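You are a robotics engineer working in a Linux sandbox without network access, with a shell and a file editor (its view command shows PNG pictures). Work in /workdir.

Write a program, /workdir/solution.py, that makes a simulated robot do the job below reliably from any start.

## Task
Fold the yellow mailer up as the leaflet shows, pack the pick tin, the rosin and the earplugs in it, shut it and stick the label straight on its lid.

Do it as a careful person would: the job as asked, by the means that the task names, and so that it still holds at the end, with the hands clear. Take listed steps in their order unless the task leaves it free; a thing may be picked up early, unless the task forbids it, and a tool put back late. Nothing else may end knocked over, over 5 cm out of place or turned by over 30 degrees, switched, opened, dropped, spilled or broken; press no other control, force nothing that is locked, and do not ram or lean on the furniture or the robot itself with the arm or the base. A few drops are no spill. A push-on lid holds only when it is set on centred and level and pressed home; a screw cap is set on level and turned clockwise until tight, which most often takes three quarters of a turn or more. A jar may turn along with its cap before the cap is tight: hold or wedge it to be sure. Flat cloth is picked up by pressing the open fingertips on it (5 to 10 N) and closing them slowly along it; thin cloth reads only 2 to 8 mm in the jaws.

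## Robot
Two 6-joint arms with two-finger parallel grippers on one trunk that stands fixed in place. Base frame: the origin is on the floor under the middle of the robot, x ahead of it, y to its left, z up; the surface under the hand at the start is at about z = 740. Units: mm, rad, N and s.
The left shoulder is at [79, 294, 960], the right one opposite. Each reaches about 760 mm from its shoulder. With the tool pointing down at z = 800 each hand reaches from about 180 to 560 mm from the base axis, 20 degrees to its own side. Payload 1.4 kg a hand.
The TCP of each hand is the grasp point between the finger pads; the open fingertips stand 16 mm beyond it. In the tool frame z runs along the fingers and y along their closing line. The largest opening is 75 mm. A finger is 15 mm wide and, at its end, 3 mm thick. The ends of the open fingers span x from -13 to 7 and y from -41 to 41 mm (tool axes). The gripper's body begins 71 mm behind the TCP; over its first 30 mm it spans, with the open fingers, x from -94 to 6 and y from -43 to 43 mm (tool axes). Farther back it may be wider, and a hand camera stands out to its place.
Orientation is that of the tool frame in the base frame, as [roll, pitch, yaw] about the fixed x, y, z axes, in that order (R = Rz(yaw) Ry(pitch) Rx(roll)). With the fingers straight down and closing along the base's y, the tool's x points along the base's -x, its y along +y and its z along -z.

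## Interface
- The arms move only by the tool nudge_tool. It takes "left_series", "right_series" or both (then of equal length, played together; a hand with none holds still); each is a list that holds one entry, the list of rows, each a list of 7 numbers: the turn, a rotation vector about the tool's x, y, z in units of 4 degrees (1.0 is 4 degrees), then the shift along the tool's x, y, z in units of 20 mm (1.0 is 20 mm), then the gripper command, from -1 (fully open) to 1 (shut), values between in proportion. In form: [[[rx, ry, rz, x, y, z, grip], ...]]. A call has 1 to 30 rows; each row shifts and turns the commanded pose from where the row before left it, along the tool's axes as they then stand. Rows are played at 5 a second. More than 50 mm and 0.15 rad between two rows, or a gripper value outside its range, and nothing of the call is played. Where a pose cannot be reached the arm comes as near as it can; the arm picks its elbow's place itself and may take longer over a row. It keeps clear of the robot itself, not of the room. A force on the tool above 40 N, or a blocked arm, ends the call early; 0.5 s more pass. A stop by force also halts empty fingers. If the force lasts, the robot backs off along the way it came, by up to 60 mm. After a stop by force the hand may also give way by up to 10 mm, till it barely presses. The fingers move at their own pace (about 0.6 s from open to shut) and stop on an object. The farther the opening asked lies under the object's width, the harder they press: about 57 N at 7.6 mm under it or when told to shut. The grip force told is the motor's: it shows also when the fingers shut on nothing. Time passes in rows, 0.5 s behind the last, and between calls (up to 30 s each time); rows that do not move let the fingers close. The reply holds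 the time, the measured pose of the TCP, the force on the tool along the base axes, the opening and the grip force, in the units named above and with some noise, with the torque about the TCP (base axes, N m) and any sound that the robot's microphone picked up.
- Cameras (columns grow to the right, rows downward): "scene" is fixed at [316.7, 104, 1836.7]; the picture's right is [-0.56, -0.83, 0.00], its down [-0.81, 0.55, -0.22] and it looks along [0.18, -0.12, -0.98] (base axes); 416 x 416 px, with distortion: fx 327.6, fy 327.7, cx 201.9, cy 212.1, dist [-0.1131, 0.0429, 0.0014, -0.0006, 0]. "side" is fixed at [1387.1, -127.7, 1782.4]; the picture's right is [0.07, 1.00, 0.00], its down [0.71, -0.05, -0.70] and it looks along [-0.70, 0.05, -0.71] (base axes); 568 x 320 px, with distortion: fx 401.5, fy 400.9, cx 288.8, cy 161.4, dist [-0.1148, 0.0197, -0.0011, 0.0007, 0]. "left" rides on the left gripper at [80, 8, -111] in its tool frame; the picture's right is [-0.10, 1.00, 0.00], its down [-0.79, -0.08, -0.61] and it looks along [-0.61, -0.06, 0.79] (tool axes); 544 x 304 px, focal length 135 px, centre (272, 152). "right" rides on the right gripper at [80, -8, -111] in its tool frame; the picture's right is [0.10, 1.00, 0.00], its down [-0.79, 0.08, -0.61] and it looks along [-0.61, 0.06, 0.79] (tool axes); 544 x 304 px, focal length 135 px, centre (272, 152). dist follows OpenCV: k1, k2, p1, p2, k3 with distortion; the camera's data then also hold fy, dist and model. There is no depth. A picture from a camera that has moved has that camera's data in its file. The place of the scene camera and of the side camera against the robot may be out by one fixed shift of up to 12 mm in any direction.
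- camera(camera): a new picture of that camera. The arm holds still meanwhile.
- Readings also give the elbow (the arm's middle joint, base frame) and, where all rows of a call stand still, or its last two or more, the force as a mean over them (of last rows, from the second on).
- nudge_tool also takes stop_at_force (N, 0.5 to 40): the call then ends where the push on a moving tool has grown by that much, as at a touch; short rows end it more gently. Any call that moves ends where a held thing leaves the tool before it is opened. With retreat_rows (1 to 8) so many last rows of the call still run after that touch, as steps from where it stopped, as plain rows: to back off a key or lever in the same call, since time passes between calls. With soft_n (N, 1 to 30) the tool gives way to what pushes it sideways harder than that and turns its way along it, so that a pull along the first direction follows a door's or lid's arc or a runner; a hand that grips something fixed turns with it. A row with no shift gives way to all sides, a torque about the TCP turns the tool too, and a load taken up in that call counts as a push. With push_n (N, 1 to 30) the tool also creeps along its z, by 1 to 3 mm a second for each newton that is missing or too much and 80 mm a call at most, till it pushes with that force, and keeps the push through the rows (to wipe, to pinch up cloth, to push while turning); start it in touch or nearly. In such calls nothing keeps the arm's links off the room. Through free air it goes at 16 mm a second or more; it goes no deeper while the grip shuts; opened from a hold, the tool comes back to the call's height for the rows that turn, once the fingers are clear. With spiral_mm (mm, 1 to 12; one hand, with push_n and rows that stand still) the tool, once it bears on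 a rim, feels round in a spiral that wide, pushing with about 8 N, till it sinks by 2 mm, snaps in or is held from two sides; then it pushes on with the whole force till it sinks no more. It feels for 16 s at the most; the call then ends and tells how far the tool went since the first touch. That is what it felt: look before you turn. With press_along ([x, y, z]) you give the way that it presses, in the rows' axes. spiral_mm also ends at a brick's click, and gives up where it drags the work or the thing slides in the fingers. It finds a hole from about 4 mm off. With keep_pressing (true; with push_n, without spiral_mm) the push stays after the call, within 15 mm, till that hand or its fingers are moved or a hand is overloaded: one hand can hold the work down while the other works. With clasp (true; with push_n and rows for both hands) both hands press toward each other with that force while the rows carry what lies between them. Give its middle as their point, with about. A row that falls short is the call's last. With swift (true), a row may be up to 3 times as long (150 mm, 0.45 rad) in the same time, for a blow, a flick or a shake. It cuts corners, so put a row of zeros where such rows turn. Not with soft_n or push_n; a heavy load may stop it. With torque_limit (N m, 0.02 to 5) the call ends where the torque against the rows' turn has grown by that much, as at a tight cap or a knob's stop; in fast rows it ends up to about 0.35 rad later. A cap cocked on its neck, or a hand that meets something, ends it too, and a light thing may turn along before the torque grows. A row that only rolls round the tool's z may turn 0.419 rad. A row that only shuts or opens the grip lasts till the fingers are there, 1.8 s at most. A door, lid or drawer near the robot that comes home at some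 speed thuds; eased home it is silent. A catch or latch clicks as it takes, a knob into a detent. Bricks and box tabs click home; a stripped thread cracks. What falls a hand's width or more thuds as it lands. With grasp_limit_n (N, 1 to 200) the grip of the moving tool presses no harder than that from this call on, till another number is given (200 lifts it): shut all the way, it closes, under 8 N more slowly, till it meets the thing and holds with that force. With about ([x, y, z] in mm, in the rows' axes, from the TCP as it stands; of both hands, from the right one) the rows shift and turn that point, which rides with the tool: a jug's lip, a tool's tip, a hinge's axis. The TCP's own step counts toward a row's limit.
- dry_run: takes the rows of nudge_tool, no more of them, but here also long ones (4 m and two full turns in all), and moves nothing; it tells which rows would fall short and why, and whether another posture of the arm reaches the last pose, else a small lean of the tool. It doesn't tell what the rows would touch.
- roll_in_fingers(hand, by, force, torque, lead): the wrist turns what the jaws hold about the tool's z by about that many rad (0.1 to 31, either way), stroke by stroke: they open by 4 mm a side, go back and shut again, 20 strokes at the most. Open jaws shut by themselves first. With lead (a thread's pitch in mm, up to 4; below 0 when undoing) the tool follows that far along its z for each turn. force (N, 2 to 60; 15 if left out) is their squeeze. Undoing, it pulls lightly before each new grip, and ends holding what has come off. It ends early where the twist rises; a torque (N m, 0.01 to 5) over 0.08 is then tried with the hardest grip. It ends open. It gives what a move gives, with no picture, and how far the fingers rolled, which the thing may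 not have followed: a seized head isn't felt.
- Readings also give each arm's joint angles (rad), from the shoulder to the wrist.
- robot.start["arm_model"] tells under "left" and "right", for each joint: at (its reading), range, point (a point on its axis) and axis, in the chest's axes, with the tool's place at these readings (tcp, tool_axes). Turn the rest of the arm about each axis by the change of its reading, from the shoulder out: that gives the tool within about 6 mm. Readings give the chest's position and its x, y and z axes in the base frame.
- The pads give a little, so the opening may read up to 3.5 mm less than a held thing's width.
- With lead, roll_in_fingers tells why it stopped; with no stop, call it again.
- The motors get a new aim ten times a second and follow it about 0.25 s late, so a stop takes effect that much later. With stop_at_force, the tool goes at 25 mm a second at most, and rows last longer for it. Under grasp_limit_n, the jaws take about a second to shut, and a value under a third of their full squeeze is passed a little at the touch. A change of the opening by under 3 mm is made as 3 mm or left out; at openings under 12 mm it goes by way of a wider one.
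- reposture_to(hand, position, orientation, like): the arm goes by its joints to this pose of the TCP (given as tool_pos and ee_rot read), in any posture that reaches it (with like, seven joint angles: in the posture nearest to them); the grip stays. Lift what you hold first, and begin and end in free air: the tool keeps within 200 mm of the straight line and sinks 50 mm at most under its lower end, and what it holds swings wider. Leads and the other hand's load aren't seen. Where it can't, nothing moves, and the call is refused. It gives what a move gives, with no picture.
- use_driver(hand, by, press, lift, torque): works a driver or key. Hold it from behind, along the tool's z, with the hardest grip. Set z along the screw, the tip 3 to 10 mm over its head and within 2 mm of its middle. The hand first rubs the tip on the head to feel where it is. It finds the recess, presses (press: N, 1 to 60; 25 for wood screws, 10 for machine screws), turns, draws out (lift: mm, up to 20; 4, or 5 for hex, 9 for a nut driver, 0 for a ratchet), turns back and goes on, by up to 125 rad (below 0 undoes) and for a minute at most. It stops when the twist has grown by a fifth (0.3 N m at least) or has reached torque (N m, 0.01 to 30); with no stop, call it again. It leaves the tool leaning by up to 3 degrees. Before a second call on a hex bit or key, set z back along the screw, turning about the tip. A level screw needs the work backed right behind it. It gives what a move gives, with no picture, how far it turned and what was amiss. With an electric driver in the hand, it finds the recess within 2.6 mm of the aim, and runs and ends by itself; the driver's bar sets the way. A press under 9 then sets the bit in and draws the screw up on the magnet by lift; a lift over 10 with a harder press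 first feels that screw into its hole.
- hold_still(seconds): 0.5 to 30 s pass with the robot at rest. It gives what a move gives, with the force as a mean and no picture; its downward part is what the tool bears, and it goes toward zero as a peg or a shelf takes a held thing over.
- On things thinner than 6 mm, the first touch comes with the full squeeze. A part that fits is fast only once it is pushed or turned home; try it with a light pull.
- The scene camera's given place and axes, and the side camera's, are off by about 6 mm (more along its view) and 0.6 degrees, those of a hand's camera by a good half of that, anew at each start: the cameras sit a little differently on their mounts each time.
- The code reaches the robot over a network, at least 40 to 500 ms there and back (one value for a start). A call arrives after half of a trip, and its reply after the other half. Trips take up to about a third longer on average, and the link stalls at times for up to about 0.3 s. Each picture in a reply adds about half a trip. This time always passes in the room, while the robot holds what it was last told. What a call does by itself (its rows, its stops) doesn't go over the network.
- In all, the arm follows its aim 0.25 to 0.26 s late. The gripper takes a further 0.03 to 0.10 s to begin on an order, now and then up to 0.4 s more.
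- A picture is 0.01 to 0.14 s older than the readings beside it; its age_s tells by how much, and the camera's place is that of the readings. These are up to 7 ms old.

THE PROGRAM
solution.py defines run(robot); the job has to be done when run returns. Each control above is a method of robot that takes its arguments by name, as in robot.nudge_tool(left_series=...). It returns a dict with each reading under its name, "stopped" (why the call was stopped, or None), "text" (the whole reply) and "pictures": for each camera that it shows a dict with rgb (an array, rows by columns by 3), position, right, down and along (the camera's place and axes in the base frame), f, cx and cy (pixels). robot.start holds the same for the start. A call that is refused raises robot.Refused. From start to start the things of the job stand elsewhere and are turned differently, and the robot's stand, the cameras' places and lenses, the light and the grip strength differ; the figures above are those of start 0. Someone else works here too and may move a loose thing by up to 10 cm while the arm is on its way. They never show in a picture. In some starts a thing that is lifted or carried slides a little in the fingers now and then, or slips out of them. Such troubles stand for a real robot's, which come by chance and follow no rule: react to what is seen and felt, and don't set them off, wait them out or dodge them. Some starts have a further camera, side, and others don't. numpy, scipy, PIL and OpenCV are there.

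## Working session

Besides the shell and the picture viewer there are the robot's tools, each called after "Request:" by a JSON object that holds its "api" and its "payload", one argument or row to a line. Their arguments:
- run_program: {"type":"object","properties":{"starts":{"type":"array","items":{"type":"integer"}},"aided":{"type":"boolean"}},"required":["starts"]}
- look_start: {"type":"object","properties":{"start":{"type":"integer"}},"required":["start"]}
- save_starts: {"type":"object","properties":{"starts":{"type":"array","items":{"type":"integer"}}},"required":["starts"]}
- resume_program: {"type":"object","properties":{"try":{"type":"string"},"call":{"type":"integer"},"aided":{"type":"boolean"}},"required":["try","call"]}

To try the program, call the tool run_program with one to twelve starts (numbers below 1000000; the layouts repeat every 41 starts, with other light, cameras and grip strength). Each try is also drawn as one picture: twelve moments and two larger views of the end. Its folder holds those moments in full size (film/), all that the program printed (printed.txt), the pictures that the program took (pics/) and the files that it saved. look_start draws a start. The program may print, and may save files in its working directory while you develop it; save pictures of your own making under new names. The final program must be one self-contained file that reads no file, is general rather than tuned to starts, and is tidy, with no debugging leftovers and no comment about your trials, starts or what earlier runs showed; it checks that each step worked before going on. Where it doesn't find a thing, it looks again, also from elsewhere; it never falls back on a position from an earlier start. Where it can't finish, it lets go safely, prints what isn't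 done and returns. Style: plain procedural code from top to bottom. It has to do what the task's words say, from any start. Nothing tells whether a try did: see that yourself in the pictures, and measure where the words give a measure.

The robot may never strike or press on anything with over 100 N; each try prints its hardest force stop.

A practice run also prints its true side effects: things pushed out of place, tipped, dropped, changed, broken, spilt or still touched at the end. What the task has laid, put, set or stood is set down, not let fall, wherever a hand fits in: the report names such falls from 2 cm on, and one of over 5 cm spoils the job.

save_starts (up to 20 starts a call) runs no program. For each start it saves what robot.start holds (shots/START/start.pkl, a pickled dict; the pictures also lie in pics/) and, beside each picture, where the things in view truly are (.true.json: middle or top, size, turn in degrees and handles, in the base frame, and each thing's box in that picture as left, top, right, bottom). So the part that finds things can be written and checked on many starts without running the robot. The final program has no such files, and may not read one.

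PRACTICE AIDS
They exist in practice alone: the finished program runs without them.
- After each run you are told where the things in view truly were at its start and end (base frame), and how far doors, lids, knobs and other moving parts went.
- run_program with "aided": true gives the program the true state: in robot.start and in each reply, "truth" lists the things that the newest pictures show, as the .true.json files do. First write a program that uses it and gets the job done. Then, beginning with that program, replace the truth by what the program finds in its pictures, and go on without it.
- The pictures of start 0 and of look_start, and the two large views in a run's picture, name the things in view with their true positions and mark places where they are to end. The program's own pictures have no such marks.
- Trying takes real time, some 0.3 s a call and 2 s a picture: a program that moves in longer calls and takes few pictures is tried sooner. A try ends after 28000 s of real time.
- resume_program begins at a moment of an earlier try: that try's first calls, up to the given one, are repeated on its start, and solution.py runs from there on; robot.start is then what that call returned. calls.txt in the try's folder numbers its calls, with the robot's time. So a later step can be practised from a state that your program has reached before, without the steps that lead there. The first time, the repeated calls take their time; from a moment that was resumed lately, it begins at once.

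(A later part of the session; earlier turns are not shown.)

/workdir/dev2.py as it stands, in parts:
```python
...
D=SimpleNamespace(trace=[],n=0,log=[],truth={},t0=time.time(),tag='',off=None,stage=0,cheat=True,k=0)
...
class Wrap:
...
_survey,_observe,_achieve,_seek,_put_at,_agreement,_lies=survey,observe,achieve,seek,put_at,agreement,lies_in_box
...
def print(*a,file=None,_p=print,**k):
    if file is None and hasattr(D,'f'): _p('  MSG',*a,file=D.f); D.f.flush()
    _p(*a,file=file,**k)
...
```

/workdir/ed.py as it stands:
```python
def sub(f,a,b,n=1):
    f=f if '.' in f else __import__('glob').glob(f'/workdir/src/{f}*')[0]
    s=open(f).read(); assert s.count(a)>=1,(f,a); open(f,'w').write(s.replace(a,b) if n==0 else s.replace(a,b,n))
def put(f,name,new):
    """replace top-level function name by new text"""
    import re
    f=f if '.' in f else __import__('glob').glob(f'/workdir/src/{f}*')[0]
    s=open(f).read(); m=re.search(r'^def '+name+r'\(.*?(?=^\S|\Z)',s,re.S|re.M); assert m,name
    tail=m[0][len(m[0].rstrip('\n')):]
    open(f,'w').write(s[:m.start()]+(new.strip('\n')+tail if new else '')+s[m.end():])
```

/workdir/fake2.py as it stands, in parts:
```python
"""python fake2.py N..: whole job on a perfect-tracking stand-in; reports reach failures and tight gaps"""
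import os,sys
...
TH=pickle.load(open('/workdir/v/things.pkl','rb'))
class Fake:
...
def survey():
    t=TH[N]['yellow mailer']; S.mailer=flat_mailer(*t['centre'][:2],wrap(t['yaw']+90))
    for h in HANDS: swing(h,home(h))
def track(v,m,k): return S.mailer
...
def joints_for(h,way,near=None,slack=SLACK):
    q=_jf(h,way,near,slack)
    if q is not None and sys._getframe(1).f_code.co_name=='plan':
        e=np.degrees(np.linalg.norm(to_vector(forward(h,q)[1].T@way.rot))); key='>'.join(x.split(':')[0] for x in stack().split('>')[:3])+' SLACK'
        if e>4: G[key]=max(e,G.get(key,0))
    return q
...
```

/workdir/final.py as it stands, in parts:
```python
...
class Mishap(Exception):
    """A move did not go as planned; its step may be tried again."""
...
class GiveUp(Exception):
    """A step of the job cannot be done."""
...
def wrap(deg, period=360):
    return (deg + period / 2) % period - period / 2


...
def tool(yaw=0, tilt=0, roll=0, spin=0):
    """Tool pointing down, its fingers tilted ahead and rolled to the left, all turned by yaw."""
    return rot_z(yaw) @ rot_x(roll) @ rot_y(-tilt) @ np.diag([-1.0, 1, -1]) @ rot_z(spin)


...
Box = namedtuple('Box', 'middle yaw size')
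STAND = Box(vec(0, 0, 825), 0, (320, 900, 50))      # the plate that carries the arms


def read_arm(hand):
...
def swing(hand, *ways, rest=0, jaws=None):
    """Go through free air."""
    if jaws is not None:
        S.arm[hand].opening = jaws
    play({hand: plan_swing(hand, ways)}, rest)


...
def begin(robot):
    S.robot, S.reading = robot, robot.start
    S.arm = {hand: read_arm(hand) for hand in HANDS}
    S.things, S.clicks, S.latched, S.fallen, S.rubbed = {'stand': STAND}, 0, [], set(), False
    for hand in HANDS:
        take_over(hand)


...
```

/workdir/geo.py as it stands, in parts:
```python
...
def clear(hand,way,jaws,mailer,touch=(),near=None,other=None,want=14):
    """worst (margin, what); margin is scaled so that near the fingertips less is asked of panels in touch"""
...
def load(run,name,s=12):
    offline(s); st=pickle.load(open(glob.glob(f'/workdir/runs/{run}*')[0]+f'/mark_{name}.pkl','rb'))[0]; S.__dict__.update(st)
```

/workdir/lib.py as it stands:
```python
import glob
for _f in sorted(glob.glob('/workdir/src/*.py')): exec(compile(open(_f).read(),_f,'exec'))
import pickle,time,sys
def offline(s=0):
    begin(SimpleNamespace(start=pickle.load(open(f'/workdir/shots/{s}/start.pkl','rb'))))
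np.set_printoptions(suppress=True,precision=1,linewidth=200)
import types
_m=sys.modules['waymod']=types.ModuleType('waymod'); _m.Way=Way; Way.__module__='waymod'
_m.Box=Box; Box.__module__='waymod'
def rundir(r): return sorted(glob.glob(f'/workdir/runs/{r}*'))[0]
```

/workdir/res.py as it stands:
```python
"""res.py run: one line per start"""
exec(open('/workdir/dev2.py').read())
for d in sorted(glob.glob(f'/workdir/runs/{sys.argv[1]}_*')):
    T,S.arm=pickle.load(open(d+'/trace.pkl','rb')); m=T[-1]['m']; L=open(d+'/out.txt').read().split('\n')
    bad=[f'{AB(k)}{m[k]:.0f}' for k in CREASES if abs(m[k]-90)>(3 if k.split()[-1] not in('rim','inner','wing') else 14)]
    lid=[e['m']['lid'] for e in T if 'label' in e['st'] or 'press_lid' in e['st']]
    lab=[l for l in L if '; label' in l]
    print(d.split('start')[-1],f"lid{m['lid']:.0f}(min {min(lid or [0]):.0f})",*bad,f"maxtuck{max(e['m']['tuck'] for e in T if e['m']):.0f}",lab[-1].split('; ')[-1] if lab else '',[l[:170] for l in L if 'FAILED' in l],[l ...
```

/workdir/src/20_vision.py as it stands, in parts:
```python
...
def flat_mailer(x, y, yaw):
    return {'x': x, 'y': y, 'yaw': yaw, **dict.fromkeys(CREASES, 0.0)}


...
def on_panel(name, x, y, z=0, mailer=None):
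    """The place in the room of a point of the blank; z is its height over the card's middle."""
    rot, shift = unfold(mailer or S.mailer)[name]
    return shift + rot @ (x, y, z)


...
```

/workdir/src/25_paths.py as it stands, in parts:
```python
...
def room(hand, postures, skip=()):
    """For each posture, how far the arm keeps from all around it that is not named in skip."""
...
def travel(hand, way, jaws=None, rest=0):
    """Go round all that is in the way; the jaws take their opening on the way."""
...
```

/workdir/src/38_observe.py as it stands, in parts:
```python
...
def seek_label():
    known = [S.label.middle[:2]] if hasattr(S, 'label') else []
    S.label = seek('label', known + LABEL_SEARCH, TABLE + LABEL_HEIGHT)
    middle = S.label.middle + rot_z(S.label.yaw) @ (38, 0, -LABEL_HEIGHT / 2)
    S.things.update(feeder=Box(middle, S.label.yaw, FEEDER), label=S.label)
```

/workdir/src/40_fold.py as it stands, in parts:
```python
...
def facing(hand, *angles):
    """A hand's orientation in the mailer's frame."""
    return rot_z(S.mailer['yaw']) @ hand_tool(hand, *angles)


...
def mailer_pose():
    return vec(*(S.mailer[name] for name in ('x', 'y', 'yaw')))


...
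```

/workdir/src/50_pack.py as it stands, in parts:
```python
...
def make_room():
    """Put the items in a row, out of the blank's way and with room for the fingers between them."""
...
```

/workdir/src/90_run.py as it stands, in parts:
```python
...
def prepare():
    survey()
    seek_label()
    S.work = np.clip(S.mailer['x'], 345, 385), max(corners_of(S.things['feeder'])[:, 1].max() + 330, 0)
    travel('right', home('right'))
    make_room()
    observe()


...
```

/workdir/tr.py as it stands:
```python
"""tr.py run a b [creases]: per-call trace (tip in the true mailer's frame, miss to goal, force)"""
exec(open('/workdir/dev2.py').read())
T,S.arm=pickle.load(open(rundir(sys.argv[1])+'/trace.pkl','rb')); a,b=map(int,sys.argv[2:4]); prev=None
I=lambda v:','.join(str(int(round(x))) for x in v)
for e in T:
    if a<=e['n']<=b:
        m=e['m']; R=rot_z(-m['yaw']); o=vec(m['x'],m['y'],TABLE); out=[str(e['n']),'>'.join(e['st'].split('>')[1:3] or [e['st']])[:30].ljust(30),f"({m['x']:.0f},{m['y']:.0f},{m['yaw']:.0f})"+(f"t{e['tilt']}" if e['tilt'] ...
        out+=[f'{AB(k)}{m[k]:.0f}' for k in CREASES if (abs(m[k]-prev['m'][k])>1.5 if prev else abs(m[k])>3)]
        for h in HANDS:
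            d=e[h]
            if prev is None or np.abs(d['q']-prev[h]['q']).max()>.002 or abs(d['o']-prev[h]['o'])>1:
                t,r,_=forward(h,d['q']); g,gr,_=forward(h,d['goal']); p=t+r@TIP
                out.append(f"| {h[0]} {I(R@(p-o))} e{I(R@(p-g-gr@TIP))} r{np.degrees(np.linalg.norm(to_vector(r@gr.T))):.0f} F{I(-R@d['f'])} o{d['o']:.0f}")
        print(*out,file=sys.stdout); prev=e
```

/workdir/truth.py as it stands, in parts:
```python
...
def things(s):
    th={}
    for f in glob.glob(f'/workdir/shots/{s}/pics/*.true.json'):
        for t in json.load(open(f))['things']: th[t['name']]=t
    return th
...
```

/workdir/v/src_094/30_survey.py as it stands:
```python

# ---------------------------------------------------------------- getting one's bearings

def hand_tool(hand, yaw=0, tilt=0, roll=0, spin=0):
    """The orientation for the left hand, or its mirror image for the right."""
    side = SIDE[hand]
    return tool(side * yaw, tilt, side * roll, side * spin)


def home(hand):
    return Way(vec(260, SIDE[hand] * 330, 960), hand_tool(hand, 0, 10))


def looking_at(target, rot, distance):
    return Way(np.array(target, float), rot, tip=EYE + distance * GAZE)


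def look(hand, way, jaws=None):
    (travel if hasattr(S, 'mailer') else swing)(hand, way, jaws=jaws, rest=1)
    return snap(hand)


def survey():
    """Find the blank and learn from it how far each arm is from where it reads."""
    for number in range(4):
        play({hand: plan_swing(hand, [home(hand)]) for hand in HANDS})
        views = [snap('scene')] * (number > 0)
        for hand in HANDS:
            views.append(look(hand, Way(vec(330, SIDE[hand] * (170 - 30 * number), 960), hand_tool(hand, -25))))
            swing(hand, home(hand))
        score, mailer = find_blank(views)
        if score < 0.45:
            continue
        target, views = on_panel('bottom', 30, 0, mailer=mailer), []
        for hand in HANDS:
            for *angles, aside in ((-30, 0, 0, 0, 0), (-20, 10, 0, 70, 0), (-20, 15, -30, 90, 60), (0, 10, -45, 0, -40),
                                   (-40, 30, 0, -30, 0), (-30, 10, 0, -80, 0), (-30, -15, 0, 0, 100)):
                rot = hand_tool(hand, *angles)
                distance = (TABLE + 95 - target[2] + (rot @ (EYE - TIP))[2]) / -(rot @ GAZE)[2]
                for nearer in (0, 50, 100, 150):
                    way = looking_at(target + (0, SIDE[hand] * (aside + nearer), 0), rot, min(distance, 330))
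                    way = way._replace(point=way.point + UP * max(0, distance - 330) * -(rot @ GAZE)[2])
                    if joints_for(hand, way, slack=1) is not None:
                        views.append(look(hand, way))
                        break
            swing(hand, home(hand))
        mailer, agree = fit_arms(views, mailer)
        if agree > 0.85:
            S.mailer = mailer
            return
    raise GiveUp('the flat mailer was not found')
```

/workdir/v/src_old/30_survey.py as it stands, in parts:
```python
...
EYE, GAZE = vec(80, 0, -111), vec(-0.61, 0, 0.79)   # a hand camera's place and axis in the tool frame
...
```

```bash
cd /workdir; grep -n "[^_]look(\|first_roomy\|looking_at\|S.things" src/*.py | cut -c1-170; cat ed.py; cat dev2.py | cut -c1-220
```

```text
src/10_motion.py:369:    S.things, S.clicks, S.latched, S.fallen, S.rubbed = {'stand': STAND}, 0, [], set(), False
src/25_paths.py:64:    gaps += [box_distance(centres, box) for name, box in S.things.items() if name not in skip]
src/30_survey.py:15:def looking_at(target, rot, distance):
src/30_survey.py:19:def look(hand, way, jaws=None):
src/30_survey.py:30:            views.append(look(hand, Way(vec(330, SIDE[hand] * (170 - 30 * number), 960), hand_tool(hand, -25))))
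src/30_survey.py:42:                    way = looking_at(target + (0, SIDE[hand] * (aside + nearer), 0), rot, min(distance, 330))
src/30_survey.py:45:                        views.append(look(hand, way))
src/38_observe.py:50:def first_roomy(hand, ways):
src/38_observe.py:66:        view = look(hand, first_roomy(hand, ways), OPEN)
src/38_observe.py:81:    known = [S.things.pop(name).middle[:2]] if name in S.things else []
src/38_observe.py:82:    S.things[name] = seek(name, known + ITEM_SEARCH)
src/38_observe.py:83:    return S.things[name]
src/38_observe.py:90:    S.things.update(feeder=Box(middle, S.label.yaw, FEEDER), label=S.label)
src/40_fold.py:132:    cramped = 3 * (270 - paths[..., 0]).clip(0) + 5 * (90 - box_distance(paths, S.things['feeder'])).clip(0)
src/50_pack.py:35:    S.things[name] = box if missed else box._replace(middle=vec(x, y, box.middle[2]))
src/50_pack.py:41:        box = S.things[name]
src/50_pack.py:43:                and all(gap_between(box, S.things[other]) > 18 for other in ITEMS if other != name))
src/50_pack.py:49:        lanes = dict(zip(sorted(ITEMS, key=lambda name: S.things[name].middle[0]), (320, 430, 535)))
src/50_pack.py:50:        shifts = {name: vec(lanes[name], row) - S.things[name].middle[:2] for name in lanes if not is_handy(name)}
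src/50_pack.py:64:    others = [S.things[other] for other in ITEMS if other in S.things and other != name]
src/50_pack.py:81:        box = S.things[name] = box if exact else seek_item(name)
src/50_pack.py:88:    del S.things[name]
src/50_pack.py:160:    points = seen_in_box(look('left', Way(spot(-12, -40, 95), facing('left', -90, 10)), OPEN), name)
src/70_label.py:39:    del S.things['label']
src/90_run.py:8:    S.work = np.clip(S.mailer['x'], 345, 385), max(corners_of(S.things['feeder'])[:, 1].max() + 330, 0)
def sub(f,a,b,n=1):
    f=f if '.' in f else __import__('glob').glob(f'/workdir/src/{f}*')[0]
    s=open(f).read(); assert s.count(a)>=1,(f,a); open(f,'w').write(s.replace(a,b) if n==0 else s.replace(a,b,n))
def put(f,name,new):
    """replace top-level function name by new text"""
    import re
    f=f if '.' in f else __import__('glob').glob(f'/workdir/src/{f}*')[0]
    s=open(f).read(); m=re.search(r'^def '+name+r'\(.*?(?=^\S|\Z)',s,re.S|re.M); assert m,name
    tail=m[0][len(m[0].rstrip('\n')):]
    open(f,'w').write(s[:m.start()]+(new.strip('\n')+tail if new else '')+s[m.end():])
exec(open('/workdir/lib.py').read())
import traceback,os,copy
D=SimpleNamespace(trace=[],n=0,log=[],truth={},t0=time.time(),tag='',off=None,stage=0,cheat=True,k=0)
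SHORT=lambda t:t.replace('yellow mailer ','')
class Wrap:
    def __init__(s,r): s._r=r; s.start=r.start; s.Refused=r.Refused
    def __getattr__(s,k):
        f=getattr(s._r,k)
        def g(**a):
            r=f(**a); D.n+=1
            for t in r.get('truth') or []: D.truth[SHORT(t['name'])]=dict(t,n=D.n)
            if k=='camera':
                D.log.append(dict(n=D.n,cam=a['camera'],pic=r['pictures'][a['camera']],reading={x:y for x,y in S.reading.items() if x not in('pictures','truth','text')},truth=copy.deepcopy(D.truth),arm=copy.deepcopy(S.ar
            elif k!='dry_run':
                try: D.trace.append(dict(n=D.n,t=r['time'],st=stack(),m=true_mailer() if D.off else None,fresh=[SHORT(t['name']) for t in r.get('truth') or []],tilt=D.truth.get('yellow mailer',{}).get('tilt'),z=D.truth.g
                    **{h:dict(q=np.array(r[h+'_joint angles'])[JOINTS]+S.arm[h].offset,goal=S.arm[h].goal,want=S.arm[h].force,f=r.get(h+'_mean force',r[h+'_contact_force']),o=r[h+'_opening'],g=r[h+'_grip_force']) for h i
                except Exception as e: P('trace',repr(e))
                odd=[l[:150] for l in r['text'].split('\n') if l and not l.startswith(('left_','right_','time','chest','stops so','stopped in','left joints','right joints','truth'))]
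                if odd or (r['stopped'] and 'held thing' not in r['stopped']): P('  !',D.n,stack(),(r['stopped'] or '')[:90],odd)
            return r
        return g
def stack():
    return '>'.join(f'{f.name}:{f.lineno}' for f in traceback.extract_stack() if '/src/' in f.filename and f.filename.split('/')[-1][:2] not in('10','90') and f.name not in('achieve',))
def P(*a):
    print(*[np.round(x,1).tolist() if isinstance(x,(np.ndarray,float)) else x for x in a],file=D.f); D.f.flush()
def mark(name):
    pickle.dump(({k:v for k,v in S.__dict__.items() if k!='robot'},D.n,D.truth,D.off,D.stage),open(f'mark_{D.n}.pkl','wb')); P(f'== {D.n} t{S.reading["time"]:.0f} r{time.time()-D.t0:.0f}',name)
def tname(k):
    if k in('front','back'): return k+' wall'
    if k in('lid','tuck'): return k.replace('tuck','tuck flap')
    return k.replace('outer','outer wall').replace('inner','inner wall').replace('rim','wall top').replace('wing','lid wing')
def to_cal(p,off=None):
    c0,c1,a=off or D.off; p=vec(*p); return np.r_[c1+(rot_z(a)@np.r_[p[:2]-c0,0])[:2],p[2:]]
def true_mailer(truth=None,off=None,base=None):
    truth=truth or D.truth; m=dict(base or S.mailer)
    for k in CREASES:
        v=truth.get(tname(k),{}).get('now')
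        if v is not None: m[k]=v
    t=truth['yellow mailer']; c,yaw=vec(*t['centre']),t['yaw']+90; l=truth.get('lid')
    if l and l.get('n',0)>t.get('n',0) and l['now']>60:
        a=l['axis']; yaw=np.degrees(np.arctan2(a[0],-a[1])); c=vec(*l['pivot'])-rot_z(yaw)@(59+74*cos(m['back']),0,0)
    p=to_cal(c,off); m.update(x=p[0],y=p[1],yaw=wrap(yaw+(off or D.off)[2])); return m
AB=lambda k:''.join(w[0] for w in k.split()).upper() if ' ' in k else k
def state(m,ks=None): return f"({m['x']:.0f},{m['y']:.0f},{m['yaw']:.1f}) "+' '.join(f'{AB(k)}{m[k]:.0f}' for k in (ks or CREASES) if ks or abs(m[k])>6)
def thing_error(name,box):
    t=D.truth.get(name)
    return '' if not t else f"{name} {np.round(box.middle[:2]).tolist()} yaw {box.yaw:.0f} err {np.round(box.middle[:2]-to_cal(t['centre'])[:2],1).tolist()} {wrap(box.yaw-t['yaw']-D.off[2]-90*(name=='label'),180):.1f}"
_survey,_observe,_achieve,_seek,_put_at,_agreement,_lies=survey,observe,achieve,seek,put_at,agreement,lies_in_box
def agreement(v,m): D.q=getattr(D,'q',[])+[round(_agreement(v,m),2)]; return D.q[-1]
def lies_in_box(name):
    r=_lies(name)
    if not D.off or name not in D.truth: return r
    m=true_mailer(); p=rot_z(-m['yaw'])@(to_cal(D.truth[name]['centre'])-(m['x'],m['y'],TABLE)); t=abs(p[0])<40 and abs(p[1])<80 and p[2]<50
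    if t or r: P('   in box',name,p,'tilt',D.truth[name].get('tilt'),'seen',r)
    return t if D.cheat else r
def survey():
    _survey(); t=D.truth.get('yellow mailer')
    if t: D.off=(vec(*t['centre'][:2]),mailer_pose()[:2],wrap(S.mailer['yaw']-t['yaw']-90)); P('cal',mailer_pose(),'off',D.off[1]-D.off[0],D.off[2])
    mark('surveyed')
def observe(*ks):
    expected=dict(S.mailer); D.tag=','.join(ks); D.q=[]; r=None
    try: _observe(*ks)
    except GiveUp:
        if not(D.cheat and D.off): raise
    D.tag=''
    if D.off:
        m=true_mailer(base=expected); bad=' '.join(f'{AB(k)}{S.mailer[k]-m[k]:+.0f}' for k in m if abs(S.mailer[k]-m[k])>(2.5 if k in'xy' else 1.5 if k=='yaw' else 6))
        P('   T',state(m),'tilt%s'%D.truth['yellow mailer'].get('tilt') if D.truth['yellow mailer'].get('tilt') else '','|',*D.q,bad)
        if D.cheat: S.mailer=m
    else: P('   V',state(S.mailer),*D.q)
    return r
def seek(name,*a):
    b=_seek(name,*a)
    if D.off and (name=='label' or D.stage>0 or name not in D.__dict__): P('   saw',thing_error(name,b)); D.__dict__[name]=1
    return b
def achieve(what,is_done,step,*a,**k):
    def marked(): mark(what); step()
    return _achieve(what,is_done,marked,*a,**k)
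def print(*a,file=None,_p=print,**k):
    if file is None and hasattr(D,'f'): _p('  MSG',*a,file=D.f); D.f.flush()
    _p(*a,file=file,**k)
def where_things():
    m=true_mailer(); out=[]
    for k in (*ITEMS,'label'):
        t=D.truth.get(k)
        if t: out.append(f"{k} {np.round(rot_z(-m['yaw'])@(to_cal(t['centre'])-(m['x'],m['y'],TABLE))).tolist()} yaw {wrap(t['yaw']+D.off[2]+90*(k=='label')-m['yaw'],180):.1f} tilt {t.get('tilt')}")
    P('   '+'; '.join(out))
def full(res=None,cheat=True,upto=99,then=None):
    def run(robot):
        D.f=open('out.txt','w'); D.cheat=cheat
        if res:
            for r,c in res:
                z=pickle.load(open(f'/workdir/runs/{r}/mark_{c}.pkl','rb'))
                if abs(z[0]['reading']['time']-robot.start['time'])<3 and np.allclose(z[0]['reading']['left_joint angles'],robot.start['left_joint angles'],atol=.01): break
            else: raise Exception('no mark')
            st,D.n,D.truth,D.off,D.stage=z; S.rubbed=False; S.__dict__.update(st); S.fallen=set(getattr(S,'fallen',())); [a.__dict__.setdefault('astray',True) for a in S.arm.values()]; S.robot=Wrap(robot); P('resumed',r,
        else:
            begin(Wrap(robot))
            for t in robot.start.get('truth') or []: D.truth[SHORT(t['name'])]=dict(t,n=0)
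        try:
            if then: then()
            else:
                for D.stage in range(D.stage,min(upto,len(STEPS))):
                    if D.stage: mark('stage '+STEPS[D.stage].__name__)
                    STEPS[D.stage]()
                    if D.off and D.stage>=4: where_things()
        except Exception as e: P('FAILED',repr(e),'>'.join(f'{f.name}:{f.lineno}' for f in traceback.extract_tb(e.__traceback__)[1:])); put_back()
        finally:
            pickle.dump(D.log,open('log.pkl','wb')); pickle.dump((D.trace,S.arm),open('trace.pkl','wb')); P('end call',D.n,'t',round(S.reading['time']),'real',round(time.time()-D.t0),'cpu',round(time.process_time()))
    return run
def load_mark(run,call):
    st,D.n,D.truth,D.off,D.stage=pickle.load(open(rundir(run)+f'/mark_{call}.pkl','rb')); S.__dict__.update(st)
def gaps(h,q):
    c,r=balls_at(h,q); c=c[0]; o,ro=balls_at(OTHER[h],S.arm[OTHER[h]].goal); g={'arm':(cdist(c,o[0])-ro).min(1)-r,'card':card_distance(c,S.mailer)-r,'table':c[:,2]-TABLE-r}
    g.update({k:box_distance(c,b)-r for k,b in S.things.items()}); return {k:(round(v.min()),int(v.argmin()),np.round(c[v.argmin()]).tolist()) for k,v in g.items() if v.min()<30}
```

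```bash
cd /workdir; cp -r src v/src_095; python - <<'E'
from ed import *
put('10','plan_swing','')
put('10','swing','')
sub('10',"""    S.things, S.clicks, S.latched, S.fallen, S.rubbed = {'stand': STAND}, 0, [], set(), False
""","""    S.things, S.mailer = {'stand': STAND, 'unseen': UNSEEN}, flat_mailer(*UNSEEN.middle[:2], 0)
    S.clicks, S.latched, S.fallen, S.rubbed = 0, [], set(), False
""")
sub('10',"""STAND = Box(vec(0, 0, 825), 0, (320, 900, 50))      # the plate that carries the arms
""","""STAND = Box(vec(0, 0, 825), 0, (320, 900, 50))      # the plate that carries the arms
UNSEEN = Box(vec(500, 0, TABLE), 0, (700, 1400, 120))   # kept clear of until it is known what stands there
""")
put('38','first_roomy','')
sub('38',"view = look(hand, first_roomy(hand, ways), OPEN)","view = look(hand, first_roomy(hand, ways))")
sub('50',"facing('left', -90, 10)), OPEN), name)","facing('left', -90, 10))), name)")
open('src/30_survey.py','w').write('''

# ---------------------------------------------------------------- getting one's bearings

# Ways to hold a hand over the blank: yaw, tilt, roll, spin, and how far to its own side it looks.
STANCES = ((-30, 0, 0, 0, 0), (-20, 10, 0, 70, 0), (-20, 15, -30, 90, 60), (0, 10, -45, 0, -40),
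           (-40, 30, 0, -30, 0), (-30, 10, 0, -80, 0), (-30, -15, 0, 0, 100))


def hand_tool(hand, yaw=0, tilt=0, roll=0, spin=0):
    """The orientation for the left hand, or its mirror image for the right."""
    side = SIDE[hand]
    return tool(side * yaw, tilt, side * roll, side * spin)


def home(hand):
    return Way(vec(260, SIDE[hand] * 330, 960), hand_tool(hand, 0, 10))


def first_roomy(hand, ways, slack=SLACK):
    """The first of these ways in which the arm keeps well clear of everything."""
    for way in ways:
        posture = joints_for(hand, way, slack=slack)
        if posture is not None and room(hand, posture, ['unseen'])[0] > 15:
            return way
    raise Mishap(f'the {hand} hand has no room to look')


def look(hand, way):
    travel(hand, way, OPEN, rest=1)
    return snap(hand)


def look_round(hand, target):
    """Pictures of the target from all stances that the arm can take."""
    views = []
    for *angles, aside in STANCES:
        rot = hand_tool(hand, *angles)
        slope = -(rot @ GAZE)[2]
        distance = (TABLE + 95 - target[2] + (rot @ (EYE - TIP))[2]) / slope
        point, tip = target + UP * slope * max(0, distance - 330), EYE + min(distance, 330) * GAZE
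        ways = [Way(point + (0, SIDE[hand] * (aside + nearer), 0), rot, tip=tip) for nearer in (0, 50, 100, 150)]
        with contextlib.suppress(Mishap):
            views.append(look(hand, first_roomy(hand, ways, slack=1)))
    travel(hand, home(hand))
    return views


def survey():
    """Find the blank and learn from it how far each arm is from where it reads."""
    for number in range(4):
        with contextlib.suppress(Mishap):
            for hand in HANDS:
                travel(hand, home(hand))
            views = [snap('scene')] * (number > 0)
            for hand in HANDS:
                views.append(look(hand, Way(vec(330, SIDE[hand] * (170 - 30 * number), 960), hand_tool(hand, -25))))
                travel(hand, home(hand))
            score, mailer = find_blank(views)
            if score < 0.45:
                continue
            target = on_panel('bottom', 30, 0, mailer=mailer)
            mailer, agree = fit_arms([view for hand in HANDS for view in look_round(hand, target)], mailer)
            if agree > 0.85:
                S.mailer = mailer
                return
    raise GiveUp('the flat mailer was not found')
''')
sub('90',"""    travel('right', home('right'))
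    make_room()""","""    travel('right', home('right'))
    del S.things['unseen']
    make_room()""")
sub('fake2.py',"    for h in HANDS: swing(h,home(h))","    for h in HANDS: travel(h,home(h))")
sub('res.py',"m=T[-1]['m']; L=open(d+'/out.txt').read().split('\\n')","m=T[-1]['m']; L=open(d+'/out.txt').read().split('\\n')\n    if not m: print(d.split('start')[-1],'no truth',[l[:170] for l in L if 'FAILED' in l]); continue")
E
cat > svtest.py <<'E'
"""svtest.py N..: survey only, offline"""
import sys
_a=sys.argv[1:]; sys.argv=sys.argv[:1]
src=open('/workdir/fake2.py').read()
import re
src=re.sub(r"def survey\(\):\n.*\n.*\n","",src)
exec(src)
def find_blank(v): t=TH[N]['yellow mailer']; return 1,flat_mailer(*t['centre'][:2],wrap(t['yaw']+90))
def fit_arms(v,m): G['views']=''.join(x[0] for x in v); return m,1
snap=lambda c:c
_route=route
def route(h,e):
    r=_route(h,e); G['legs']=G.get('legs','')+str(len(r)); return r
LIM=15
for N in map(int,_a):
    S.__dict__.clear(); G={}; POS={}; DONE=[]; D.stage=0; D.n=0; D.t0=time.time(); D.f=open('out.txt','w'); begin(Wrap(Fake(N)))
    _survey(); seek_label(); travel('right',home('right'))
    print(N,np.round(mailer_pose()),{k:(round(v) if not isinstance(v,str) else v) for k,v in G.items() if 'unseen' not in k},round(min([v for k,v in G.items() if 'unseen' in k]+[99])),round(S.reading['time']),file=sys.stdout)
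E
ls shots | tr '\n' ' '; (python svtest.py $(seq 0 20) > a.txt 2>&1 & python svtest.py $(seq 21 40) > b.txt 2>&1; wait); cat a.txt b.txt | tr -d '\000' | grep -av "^ *$" | cut -c1-260
```

```text
0 1 10 11 12 13 14 15 16 17 18 19 2 20 21 22 23 24 25 26 27 28 29 3 30 31 32 33 34 35 36 37 38 39 4 5 6 7 8 9 0 [432. -45.  16.] {'legs': '111111112221211122112111', 'views': 'lllllllrrrrrrr'} 4 87
1 [391. -91. -27.] {'legs': '11111111221121112112111', 'views': 'lllllllrrrrrr'} 9 80
2 [447. -15.   0.] {'legs': '1111111122212111222121111', 'views': 'lllllllrrrrrrr'} 4 90
3 [ 464. -165.  -22.] {'legs': '11111111222211121111111', 'l survey>look_round>look STRETCH': 46, 'l survey>look_round>travel STRETCH': 52, 'views': 'llllllrrrrrr'} 4 77
4 [441. -37.  33.] {'legs': '111111112221211122212111', 'views': 'lllllllrrrrrrr'} 4 88
5 [372. -95.  -7.] {'legs': '11111111221121112112111', 'views': 'lllllllrrrrrr'} 99 80
6 [343. -87.  35.] {'legs': '111111112211211121121111', 'views': 'lllllllrrrrrr'} 99 81
7 [ 446. -189.  -19.] {'legs': '11111111222211121111111', 'l survey>look_round>look STRETCH': 25, 'l survey>look_round>travel STRETCH': 31, 'views': 'llllllrrrrrr'} 4 80
8 [ 459. -125.  -25.] {'legs': '11111111222111121121111', 'l survey>look_round>look STRETCH': 24, 'l survey>look_round>travel STRETCH': 31, 'views': 'llllllrrrrrr'} 4 82
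9 [ 342. -113.   17.] {'legs': '111111112211211121121111', 'views': 'lllllllrrrrrr'} 99 83
10 [ 307. -142.  -22.] {'legs': '1111111121112111212111', 'views': 'lllllllrrrrr'} 99 81
11 [ 324. -109.  -17.] {'legs': '111111112111211121121111', 'views': 'lllllllrrrrrr'} 99 84
12 [334.   1.   1.] {'legs': '1111111122112111221121111', 'views': 'lllllllrrrrrrr'} 99 87
13 [ 320. -131.   37.] {'legs': '11111111211121112112111', 'views': 'lllllllrrrrrr'} 99 81
14 [ 416. -164.  -21.] {'legs': '111111112211211121121111', 'l survey>look_round>look STRETCH': 33, 'views': 'lllllllrrrrrr'} 4 81
15 [368.  55. -38.] {'legs': '1111111122112111221121111', 'views': 'lllllllrrrrrrr'} 99 83
16 [ 380. -100.  -33.] {'legs': '111111112211211121121111', 'views': 'lllllllrrrrrr'} 99 81
17 [404.   3. -47.] {'legs': '111111112211211122112111', 'views': 'lllllllrrrrrrr'} 4 85
18 [419. -24. -17.] {'legs': '111111112211211122112111', 'views': 'lllllllrrrrrrr'} 4 84
19 [372.  39. -27.] {'legs': '1111111122112111221121111', 'views': 'lllllllrrrrrrr'} 99 88
20 [363.   9. -34.] {'legs': '1111111122112111221121111', 'views': 'lllllllrrrrrrr'} 99 84
21 [444. -87. -25.] {'legs': '111111112221211122121111', 'l survey>look_round>look STRETCH': 24, 'views': 'lllllllrrrrrr'} 4 84
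22 [402. -88.   1.] {'legs': '11111111221121112112111', 'views': 'lllllllrrrrrr'} 4 81
23 [445. -24.   4.] {'legs': '111111112221211122212111', 'views': 'lllllllrrrrrrr'} 4 89
24 [339.  45. -23.] {'legs': '1111111122112111221121111', 'views': 'lllllllrrrrrrr'} 99 87
25 [334.  12.  18.] {'legs': '111111112211211122112111', 'views': 'lllllllrrrrrrr'} 99 85
26 [444. -20. -33.] {'legs': '1111111122212111222121111', 'views': 'lllllllrrrrrrr'} 4 89
27 [366.  29. -33.] {'legs': '1111111122112111221121111', 'views': 'lllllllrrrrrrr'} 99 85
28 [ 280. -114.   15.] {'legs': '1111111121121112121111', 'views': 'llllllrrrrr'} 99 77
29 [435. -36.  32.] {'legs': '1111111122212111221121111', 'views': 'lllllllrrrrrrr'} 4 87
30 [381.   3. -24.] {'legs': '111111112211211122112111', 'views': 'lllllllrrrrrrr'} 99 83
31 [ 329. -120.    8.] {'legs': '111111112211211121121111', 'views': 'lllllllrrrrrr'} 99 83
32 [342. -82.  28.] {'legs': '111111112211211121121111', 'views': 'lllllllrrrrrr'} 99 82
33 [409. -47. -10.] {'legs': '1111111122112111221121111', 'views': 'lllllllrrrrrrr'} 4 87
34 [425. -89.  27.] {'legs': '111111112211211122112111', 'views': 'lllllllrrrrrrr'} 4 86
35 [ 311. -190.   24.] {'legs': '11111111211121112121111', 'l survey>look_round>look STRETCH': 53, 'views': 'lllllllrrrrr'} 99 83
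36 [426. -60. -22.] {'legs': '1111111122112111221121111', 'views': 'lllllllrrrrrrr'} 4 88
37 [301. -33. -10.] {'legs': '1111111121112111211121111', 'views': 'lllllllrrrrrrr'} 99 87
38 [322. -46. -12.] {'legs': '111111112211211122112111', 'views': 'lllllllrrrrrrr'} 99 86
39 [319. -11.  50.] {'legs': '1111111121112111211121111', 'views': 'lllllllrrrrrrr'} 99 87
Traceback (most recent call last):
  File "/workdir/svtest.py", line 16, in <module>
    S.__dict__.clear(); G={}; POS={}; DONE=[]; D.stage=0; D.n=0; D.t0=time.time(); D.f=open('out.txt','w'); begin(Wrap(Fake(N)))
                                                                                                                       ~~~~^^^
  File "<string>", line 8, in __init__
FileNotFoundError: [Errno 2] No such file or directory: '/workdir/shots/40/start.pkl'
```

```bash
cd /workdir; sed -n '/^def mailer_pose/,$p' src/40_fold.py | sed -n '/^def fold_ear/,$p'
```

```text
def fold_ear(hand, wall):
    def behind(angle, force=0):
        x, first, last = TUCKING[wall]
        point, _, normal = on_arc(ear, x, SIDE[hand] * 143, angle)
        rot = facing(hand, *(vec(*first) + (vec(*last) - first) * np.clip(angle / 145, 0, 1)))
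        return Way(point - 6 * normal, rot, force * normal)

    ear = f'{hand} {wall} ear'
    put_at(388 - 0.2 * S.work[1] if wall == 'back' else 400 + 0.12 * S.work[1], S.work[1], -1, within=(18, 4))
    hold_bottom(OTHER[hand])
    bend_over(hand, ear, behind, 148)
    let_go(OTHER[hand])


def straighten(wall):
    """Push a leaning wall upright again."""
    def behind(angle, force=0):
        x, y, angles = {'back': (95, 88, (-6, 4, -64)), 'front': (-117, 70, (-80, 35, 32))}[wall]
        point, _, normal = on_arc(wall, x, y, angle)
        return Way(point - 6 * normal, facing('left', *angles), force * normal)

    if wall == 'front':
        put_at(408, S.work[1], 0, within=(12, 5))
    start = S.mailer[wall]
    hold_bottom('right')
    travel('left', backed_off(behind(start - 18), 35), SHUT)
    move('left', behind(start - 18), *[behind(angle, 1.3) for angle in np.linspace(start, 93, 5)], step=10, rest=2)
    move('left', behind(66), backed_off(behind(66), 80), step=12)
    S.mailer[wall] = 84
    let_go('right')


# ---------------------------------------------------------------- side walls

def inner_grip(hand, outer, inner, force=0):
    """The grip on an inner wall when it and the outer wall stand at these angles."""
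    rot, shift = unfold({**S.mailer, hand + ' outer': outer, hand + ' rim': 0, hand + ' inner': inner})[hand + ' inner']
    return Way(shift + rot @ (-30, SIDE[hand] * 230, 0), rot @ hand_tool(hand, 0, 15, -90),
               force * on_arc(hand + ' outer', 0, 0, outer)[2])


def astride(hand, outer, depth=28, slant=58, jaws=54, push=1.7):
    """Jaws round the fold of a side wall, the outer fingertip on the outer wall at depth under the fold."""
    point, _, normal = on_arc(hand + ' outer', 15, SIDE[hand] * (184 - depth), outer)
    return Way(point - CARD / 2 * normal, facing(hand, 0, 40, -slant), push * normal,
               TIP + (0, SIDE[hand] * jaws / 2, 0), jaws)


def inner_angle(hand):
    return S.mailer[hand + ' rim'] + S.mailer[hand + ' inner']


def lift_side(hand):
    """Pinch the inner wall and stand the outer wall up by it."""
    outer, inner = max(S.mailer[hand + ' outer'], 0), inner_angle(hand)
    pinch(hand, inner_grip(hand, outer, inner), 40)
    move(hand, *[inner_grip(hand, *angles, min(1.5, angles[0] / 10))
                 for angles in np.linspace((outer, inner), (90, 12), 19)], step=10, rest=2)
    wait(8)
    move(hand, *[inner_grip(hand, *angles) for angles in np.linspace((85, 20), (55, 32), 7)], step=10)
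    set_jaws(hand, 30)
    S.mailer.update({hand + ' outer': 48, hand + ' inner': 40})
    move(hand, backed_off(inner_grip(hand, 55, 32), 45), step=15)


def roll_side(hand):
    """Push the outer wall upright and close the jaws round the fold, so that the inner wall rolls in."""
    outer, inner = S.mailer[hand + ' outer'], hand + ' inner'
    start = backed_off(astride(hand, outer), 80)
    point, _, normal = on_arc(inner, 0, SIDE[hand] * 220, S.mailer[inner])
    beyond = (start.point - start.rot @ (0, SIDE[hand] * 54, 0) - point) @ normal    # of the upper fingertip
    travel(hand, start._replace(point=start.point - max(0, beyond + 28) * normal), 54)
    move(hand, astride(hand, outer, push=0), step=10, rest=2)
    move(hand, *[astride(hand, angle) for angle in np.linspace(outer, 90, 8)], step=10, rest=2)
    keys = (28, 58, 54), (34, 40, 50), (42, 15, 46), (52, 0, 34), (58, 0, 27)
    for first, last in zip(keys, keys[1:]):
        move(hand, *[astride(hand, 90, *values) for values in between(first, last, parts=4)], step=10, rest=1)
        if abs(lag(hand) @ along(0, 1)) > 16:
            raise Mishap('the inner wall does not roll in')
    S.mailer.update({f'{hand} {name}': 90 for name in ('outer', 'rim', 'inner')})


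def latch(hand):
    """Press the inner wall's tabs into their slots. A tight grip would keep the wall from sinking, so the
    loose jaws are cocked a little more before each press, until the tabs are over the slots and click."""
    clicks = S.clicks
    for cock in (0, 4, 6, 8, 10) * 4 + (0,):
        with contextlib.suppress(Mishap):
            if cock == 0:
                move(hand, palm_on_wall(hand, height=84), palm_on_wall(hand, 8), jaws=24, step=5, rest=2)
                set_jaws(hand, SHUT)
                set_jaws(hand, 14)
            else:
                move(hand, palm_on_wall(hand, 3, cock=cock), step=4, rest=2)
                move(hand, palm_on_wall(hand, 25, cock=cock), step=4, rest=2)
        if S.clicks > clicks:
            with contextlib.suppress(Mishap):
                move(hand, palm_on_wall(hand, 8), palm_on_wall(hand, 24), jaws=20, step=4, rest=2)
            break
    move(hand, palm_on_wall(hand, height=82), step=6, rest=1)
    set_jaws(hand, 26 if S.clicks > clicks else 60, rest=2)
    if S.clicks == clicks:
        S.mailer = bent({**S.mailer, hand + ' outer': 51}, hand + ' inner', 113)
    move(hand, palm_on_wall(hand, height=175), step=15)


def fold_side(hand):
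    """Take a side wall one stage on: pry up its inner wall, stand it up, or roll it in."""
    put_at(400, S.work[1], 0.03 * S.work[1], within=(25, 7))
    if S.mailer[hand + ' outer'] > 72:
        hold_bottom(OTHER[hand], 12)
        straddle(hand)
        latch(hand)
    elif S.mailer[hand + ' outer'] > 28:
        hold_bottom(OTHER[hand], 12)
        roll_side(hand)
        latch(hand)
    elif inner_angle(hand) > 32:
        hold_bottom(OTHER[hand], 12)
        lift_side(hand)
    else:
        hold_bottom(OTHER[hand])
        pry(hand, hand + ' inner', -10, SIDE[hand] * 257, 112, tilt=28)
    let_go(OTHER[hand])
```

```bash
cd /workdir; cat runs/095_start46/out.txt | cut -c1-200 | sed -n '/fold_sides/,/stage pack/p'
```

```text
== 366 t713 r881 stage fold_sides
== 366 t713 r881 folding the left side
   T (388,-2,0.6) front79 back82 LFE84 LBE85 LW-13 LI54 RFE87 RBE88  | 0.7 
== 391 t764 r955 folding the left side
   T (388,-1,0.6) front79 back82 LFE84 LBE85 LW-13 LO48 LI36 RFE87 RBE88  | 0.7 
== 413 t814 r1031 folding the left side
  ! 448 attempt:82>fold_side:437>latch:414  ['heard: click, click']
  ! 449 attempt:82>fold_side:437>latch:415 stopped in row 3 (right hand): the force on the tool passed its limit at 40 N (the reading []
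   T (396,-10,1.6) front88 back87 LFE90 LBE90 LW-13 LO90 LR74 LI105 RFE87 RBE88  | 0.7 x+3 front-6 LFE-7 LR+11 LI-19
== 463 t917 r1212 folding the right side
   T (396,-10,1.6) front88 back88 LFE90 LBE90 LW-13 LO90 LR74 LI105 RFE87 RBE88 RI54  | 0.8 y+4 LFE-7 LR+16 LI-15
== 487 t970 r1286 folding the right side
   T (396,-11,0.6) front88 back88 LFE90 LBE90 LW-13 LO90 LR74 LI105 RFE87 RBE88 RO48 RI35  | 0.8 x+4 y+4 LFE-7 LR+16 LI-15 RO-7 RI+10
== 507 t1018 r1357 folding the right side
  ! 528 attempt:82>fold_side:437>latch:415  ['heard: click, click']
   T (398,-12,0.6) front89 back89 LFE90 LBE90 LW-13 LO90 LR74 LI105 RFE90 RBE90 RO90 RR80 RI99  | 0.8 x+3 y+4 LFE-7 LR+16 LI-15 RFE-6 RI-11
== 541 t1096 r1478 stage pack_items
```

```bash
cd /workdir; sed -n '/^def palm_on_wall/,/^def /p;/^def straddle/,/^def /p;/^def hold_bottom/,/^def /p' src/*.py; python - <<'E'
import pickle,glob
for d in sorted(glob.glob('/workdir/runs/09[045]_*')):
    try: T,_=pickle.load(open(d+'/trace.pkl','rb'))
    except Exception as e: continue
    m=T[-1]['m']
    if m: print(d.split('/')[-1],*[f"{m[h+' '+k]:.0f}" for h in('left','right') for k in('outer','rim','inner')],'| walls',round(m['front']),round(m['back']),'lid',round(m['lid']),'tuck',round(m['tuck']),'wings',round(m['left wing']),round(m['right wing']))
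E
python tr.py 095_start46 440 456 | cut -c1-220
```

```text
def palm_on_wall(hand, down=0, height=80, cock=0):
    """The gripper's body on top of a side wall that stands between its fingers."""
    return Way(spot(-44, SIDE[hand] * (100 + 0.3 * cock), height - 62), facing(hand, 0, 40, cock), -down * UP,
               vec(6, 0, -71) - 62 * facing(hand, 0, 40)[2])


def straddle(hand):
def straddle(hand):
    """Come down over a standing side wall with the jaws open."""
    travel(hand, palm_on_wall(hand, height=170), 40)
    move(hand, palm_on_wall(hand, height=90), step=12, rest=1)


def drag(hand, target):
def hold_bottom(hand, force=18):
    x, roll = (14, 12) if hand == 'left' else (-5, 0)
    hold(hand, spot(x, SIDE[hand] * (22 if S.latched else 38), CARD), facing(hand, -90, 30, roll), force)


def fold_ear(hand, wall):
090_start25 90 73 106 0 -0 -0 | walls 83 83 lid -2 tuck 0 wings -14 0
440 fold_side:437>latch:412        (389,-1,-0) front83 back82 LFE90 LBE90 LW-13 LO90 LR69 LI106 RFE87 RBE88 | l 17,100,24 e2,-1,5 r1 F3,-1,-13 o14 | r -8,-37,3 e-5,-5,-2 r2 F1,1,-16 o0
441 fold_side:437>latch:414        (389,-1,-0) LI109 | l 17,101,24 e1,-2,6 r1 F3,-2,-7 o14
442 fold_side:437>latch:415        (389,-1,-0) | l 11,104,17 e-4,1,-2 r2 F1,-3,-27 o15
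443 fold_side:437>latch:414        (389,-1,-0) LFE90 LBE90 | l 16,102,24 e1,-1,5 r1 F2,-4,-7 o15 | r -9,-37,3 e-5,-5,-2 r2 F1,2,-17 o0
444 fold_side:437>latch:415        (389,-1,-0) | l 18,104,25 e3,0,7 r0 F1,-1,-1 o13 | r -7,-36,5 e-4,-4,0 r1 F-1,2,-4 o0
445 fold_side:437>latch:415        (389,-1,-0) LR73 LI107 | l 12,105,17 e-3,2,-2 r1 F2,-2,-27 o13 | r -8,-36,4 e-5,-4,-2 r2 F0,1,-15 o0
446 fold_side:437>latch:414        (389,-1,-0) LR75 LI105 | l 17,103,24 e2,-1,5 r1 F4,-3,-9 o13 | r -9,-36,3 e-5,-4,-2 r2 F1,2,-18 o0
447 fold_side:437>latch:415        (389,-1,-0) LR79 LI101 | l 13,105,17 e-2,1,-2 r1 F3,-3,-29 o14 | r -8,-36,4 e-5,-4,-2 r2 F1,1,-16 o0
448 fold_side:437>latch:414        (389,-1,-0) | l 17,103,23 e2,-2,5 r3 F8,-13,-11 o13 | r -8,-37,3 e-5,-5,-2 r2 F1,2,-18 o0
449 fold_side:437>latch:415        (395,-10,1) front86 back85 LR76 LI103 | l 17,102,25 e6,-11,6 r6 F-1,-1,-1 o14 | r -13,-27,6 e-3,-4,1 r1 F-1,0,-2 o0
450 fold_side:437>latch:415        (396,-10,2) | l 17,103,25 e0,1,0 r1 F0,0,0 o14 | r -16,-29,3 e-4,-6,-2 r2 F-1,1,-15 o0
451 fold_side:437>latch:418        (396,-10,2) | l 12,105,20 e0,-6,1 r2 F-1,5,-18 o20 | r -16,-29,3 e-4,-7,-3 r2 F3,2,-17 o0
452 fold_side:437>latch:420        (396,-10,2) | l 13,108,24 e1,-3,3 r1 F0,2,0 o20
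453 fold_side:437>latch:421        (396,-10,2) | l 13,108,24 e1,-2,3 r1 F0,1,-1 o26
454 fold_side:437>latch:424        (396,-10,2) LR74 LI105 | l 10,112,110 e-2,2,-4 r2 F0,1,1 o26
455 fold_side:444>let_go:60        (396,-10,2) | l 11,112,111 e-1,2,-3 r2 F-1,-1,1 o26 | r -14,-30,6 e2,0,0 r1 F-2,-1,-2 o0
456 fold_side:444>let_go:61        (396,-10,2) | r -15,-31,40 e1,-2,0 r1 F1,0,1 o0
```

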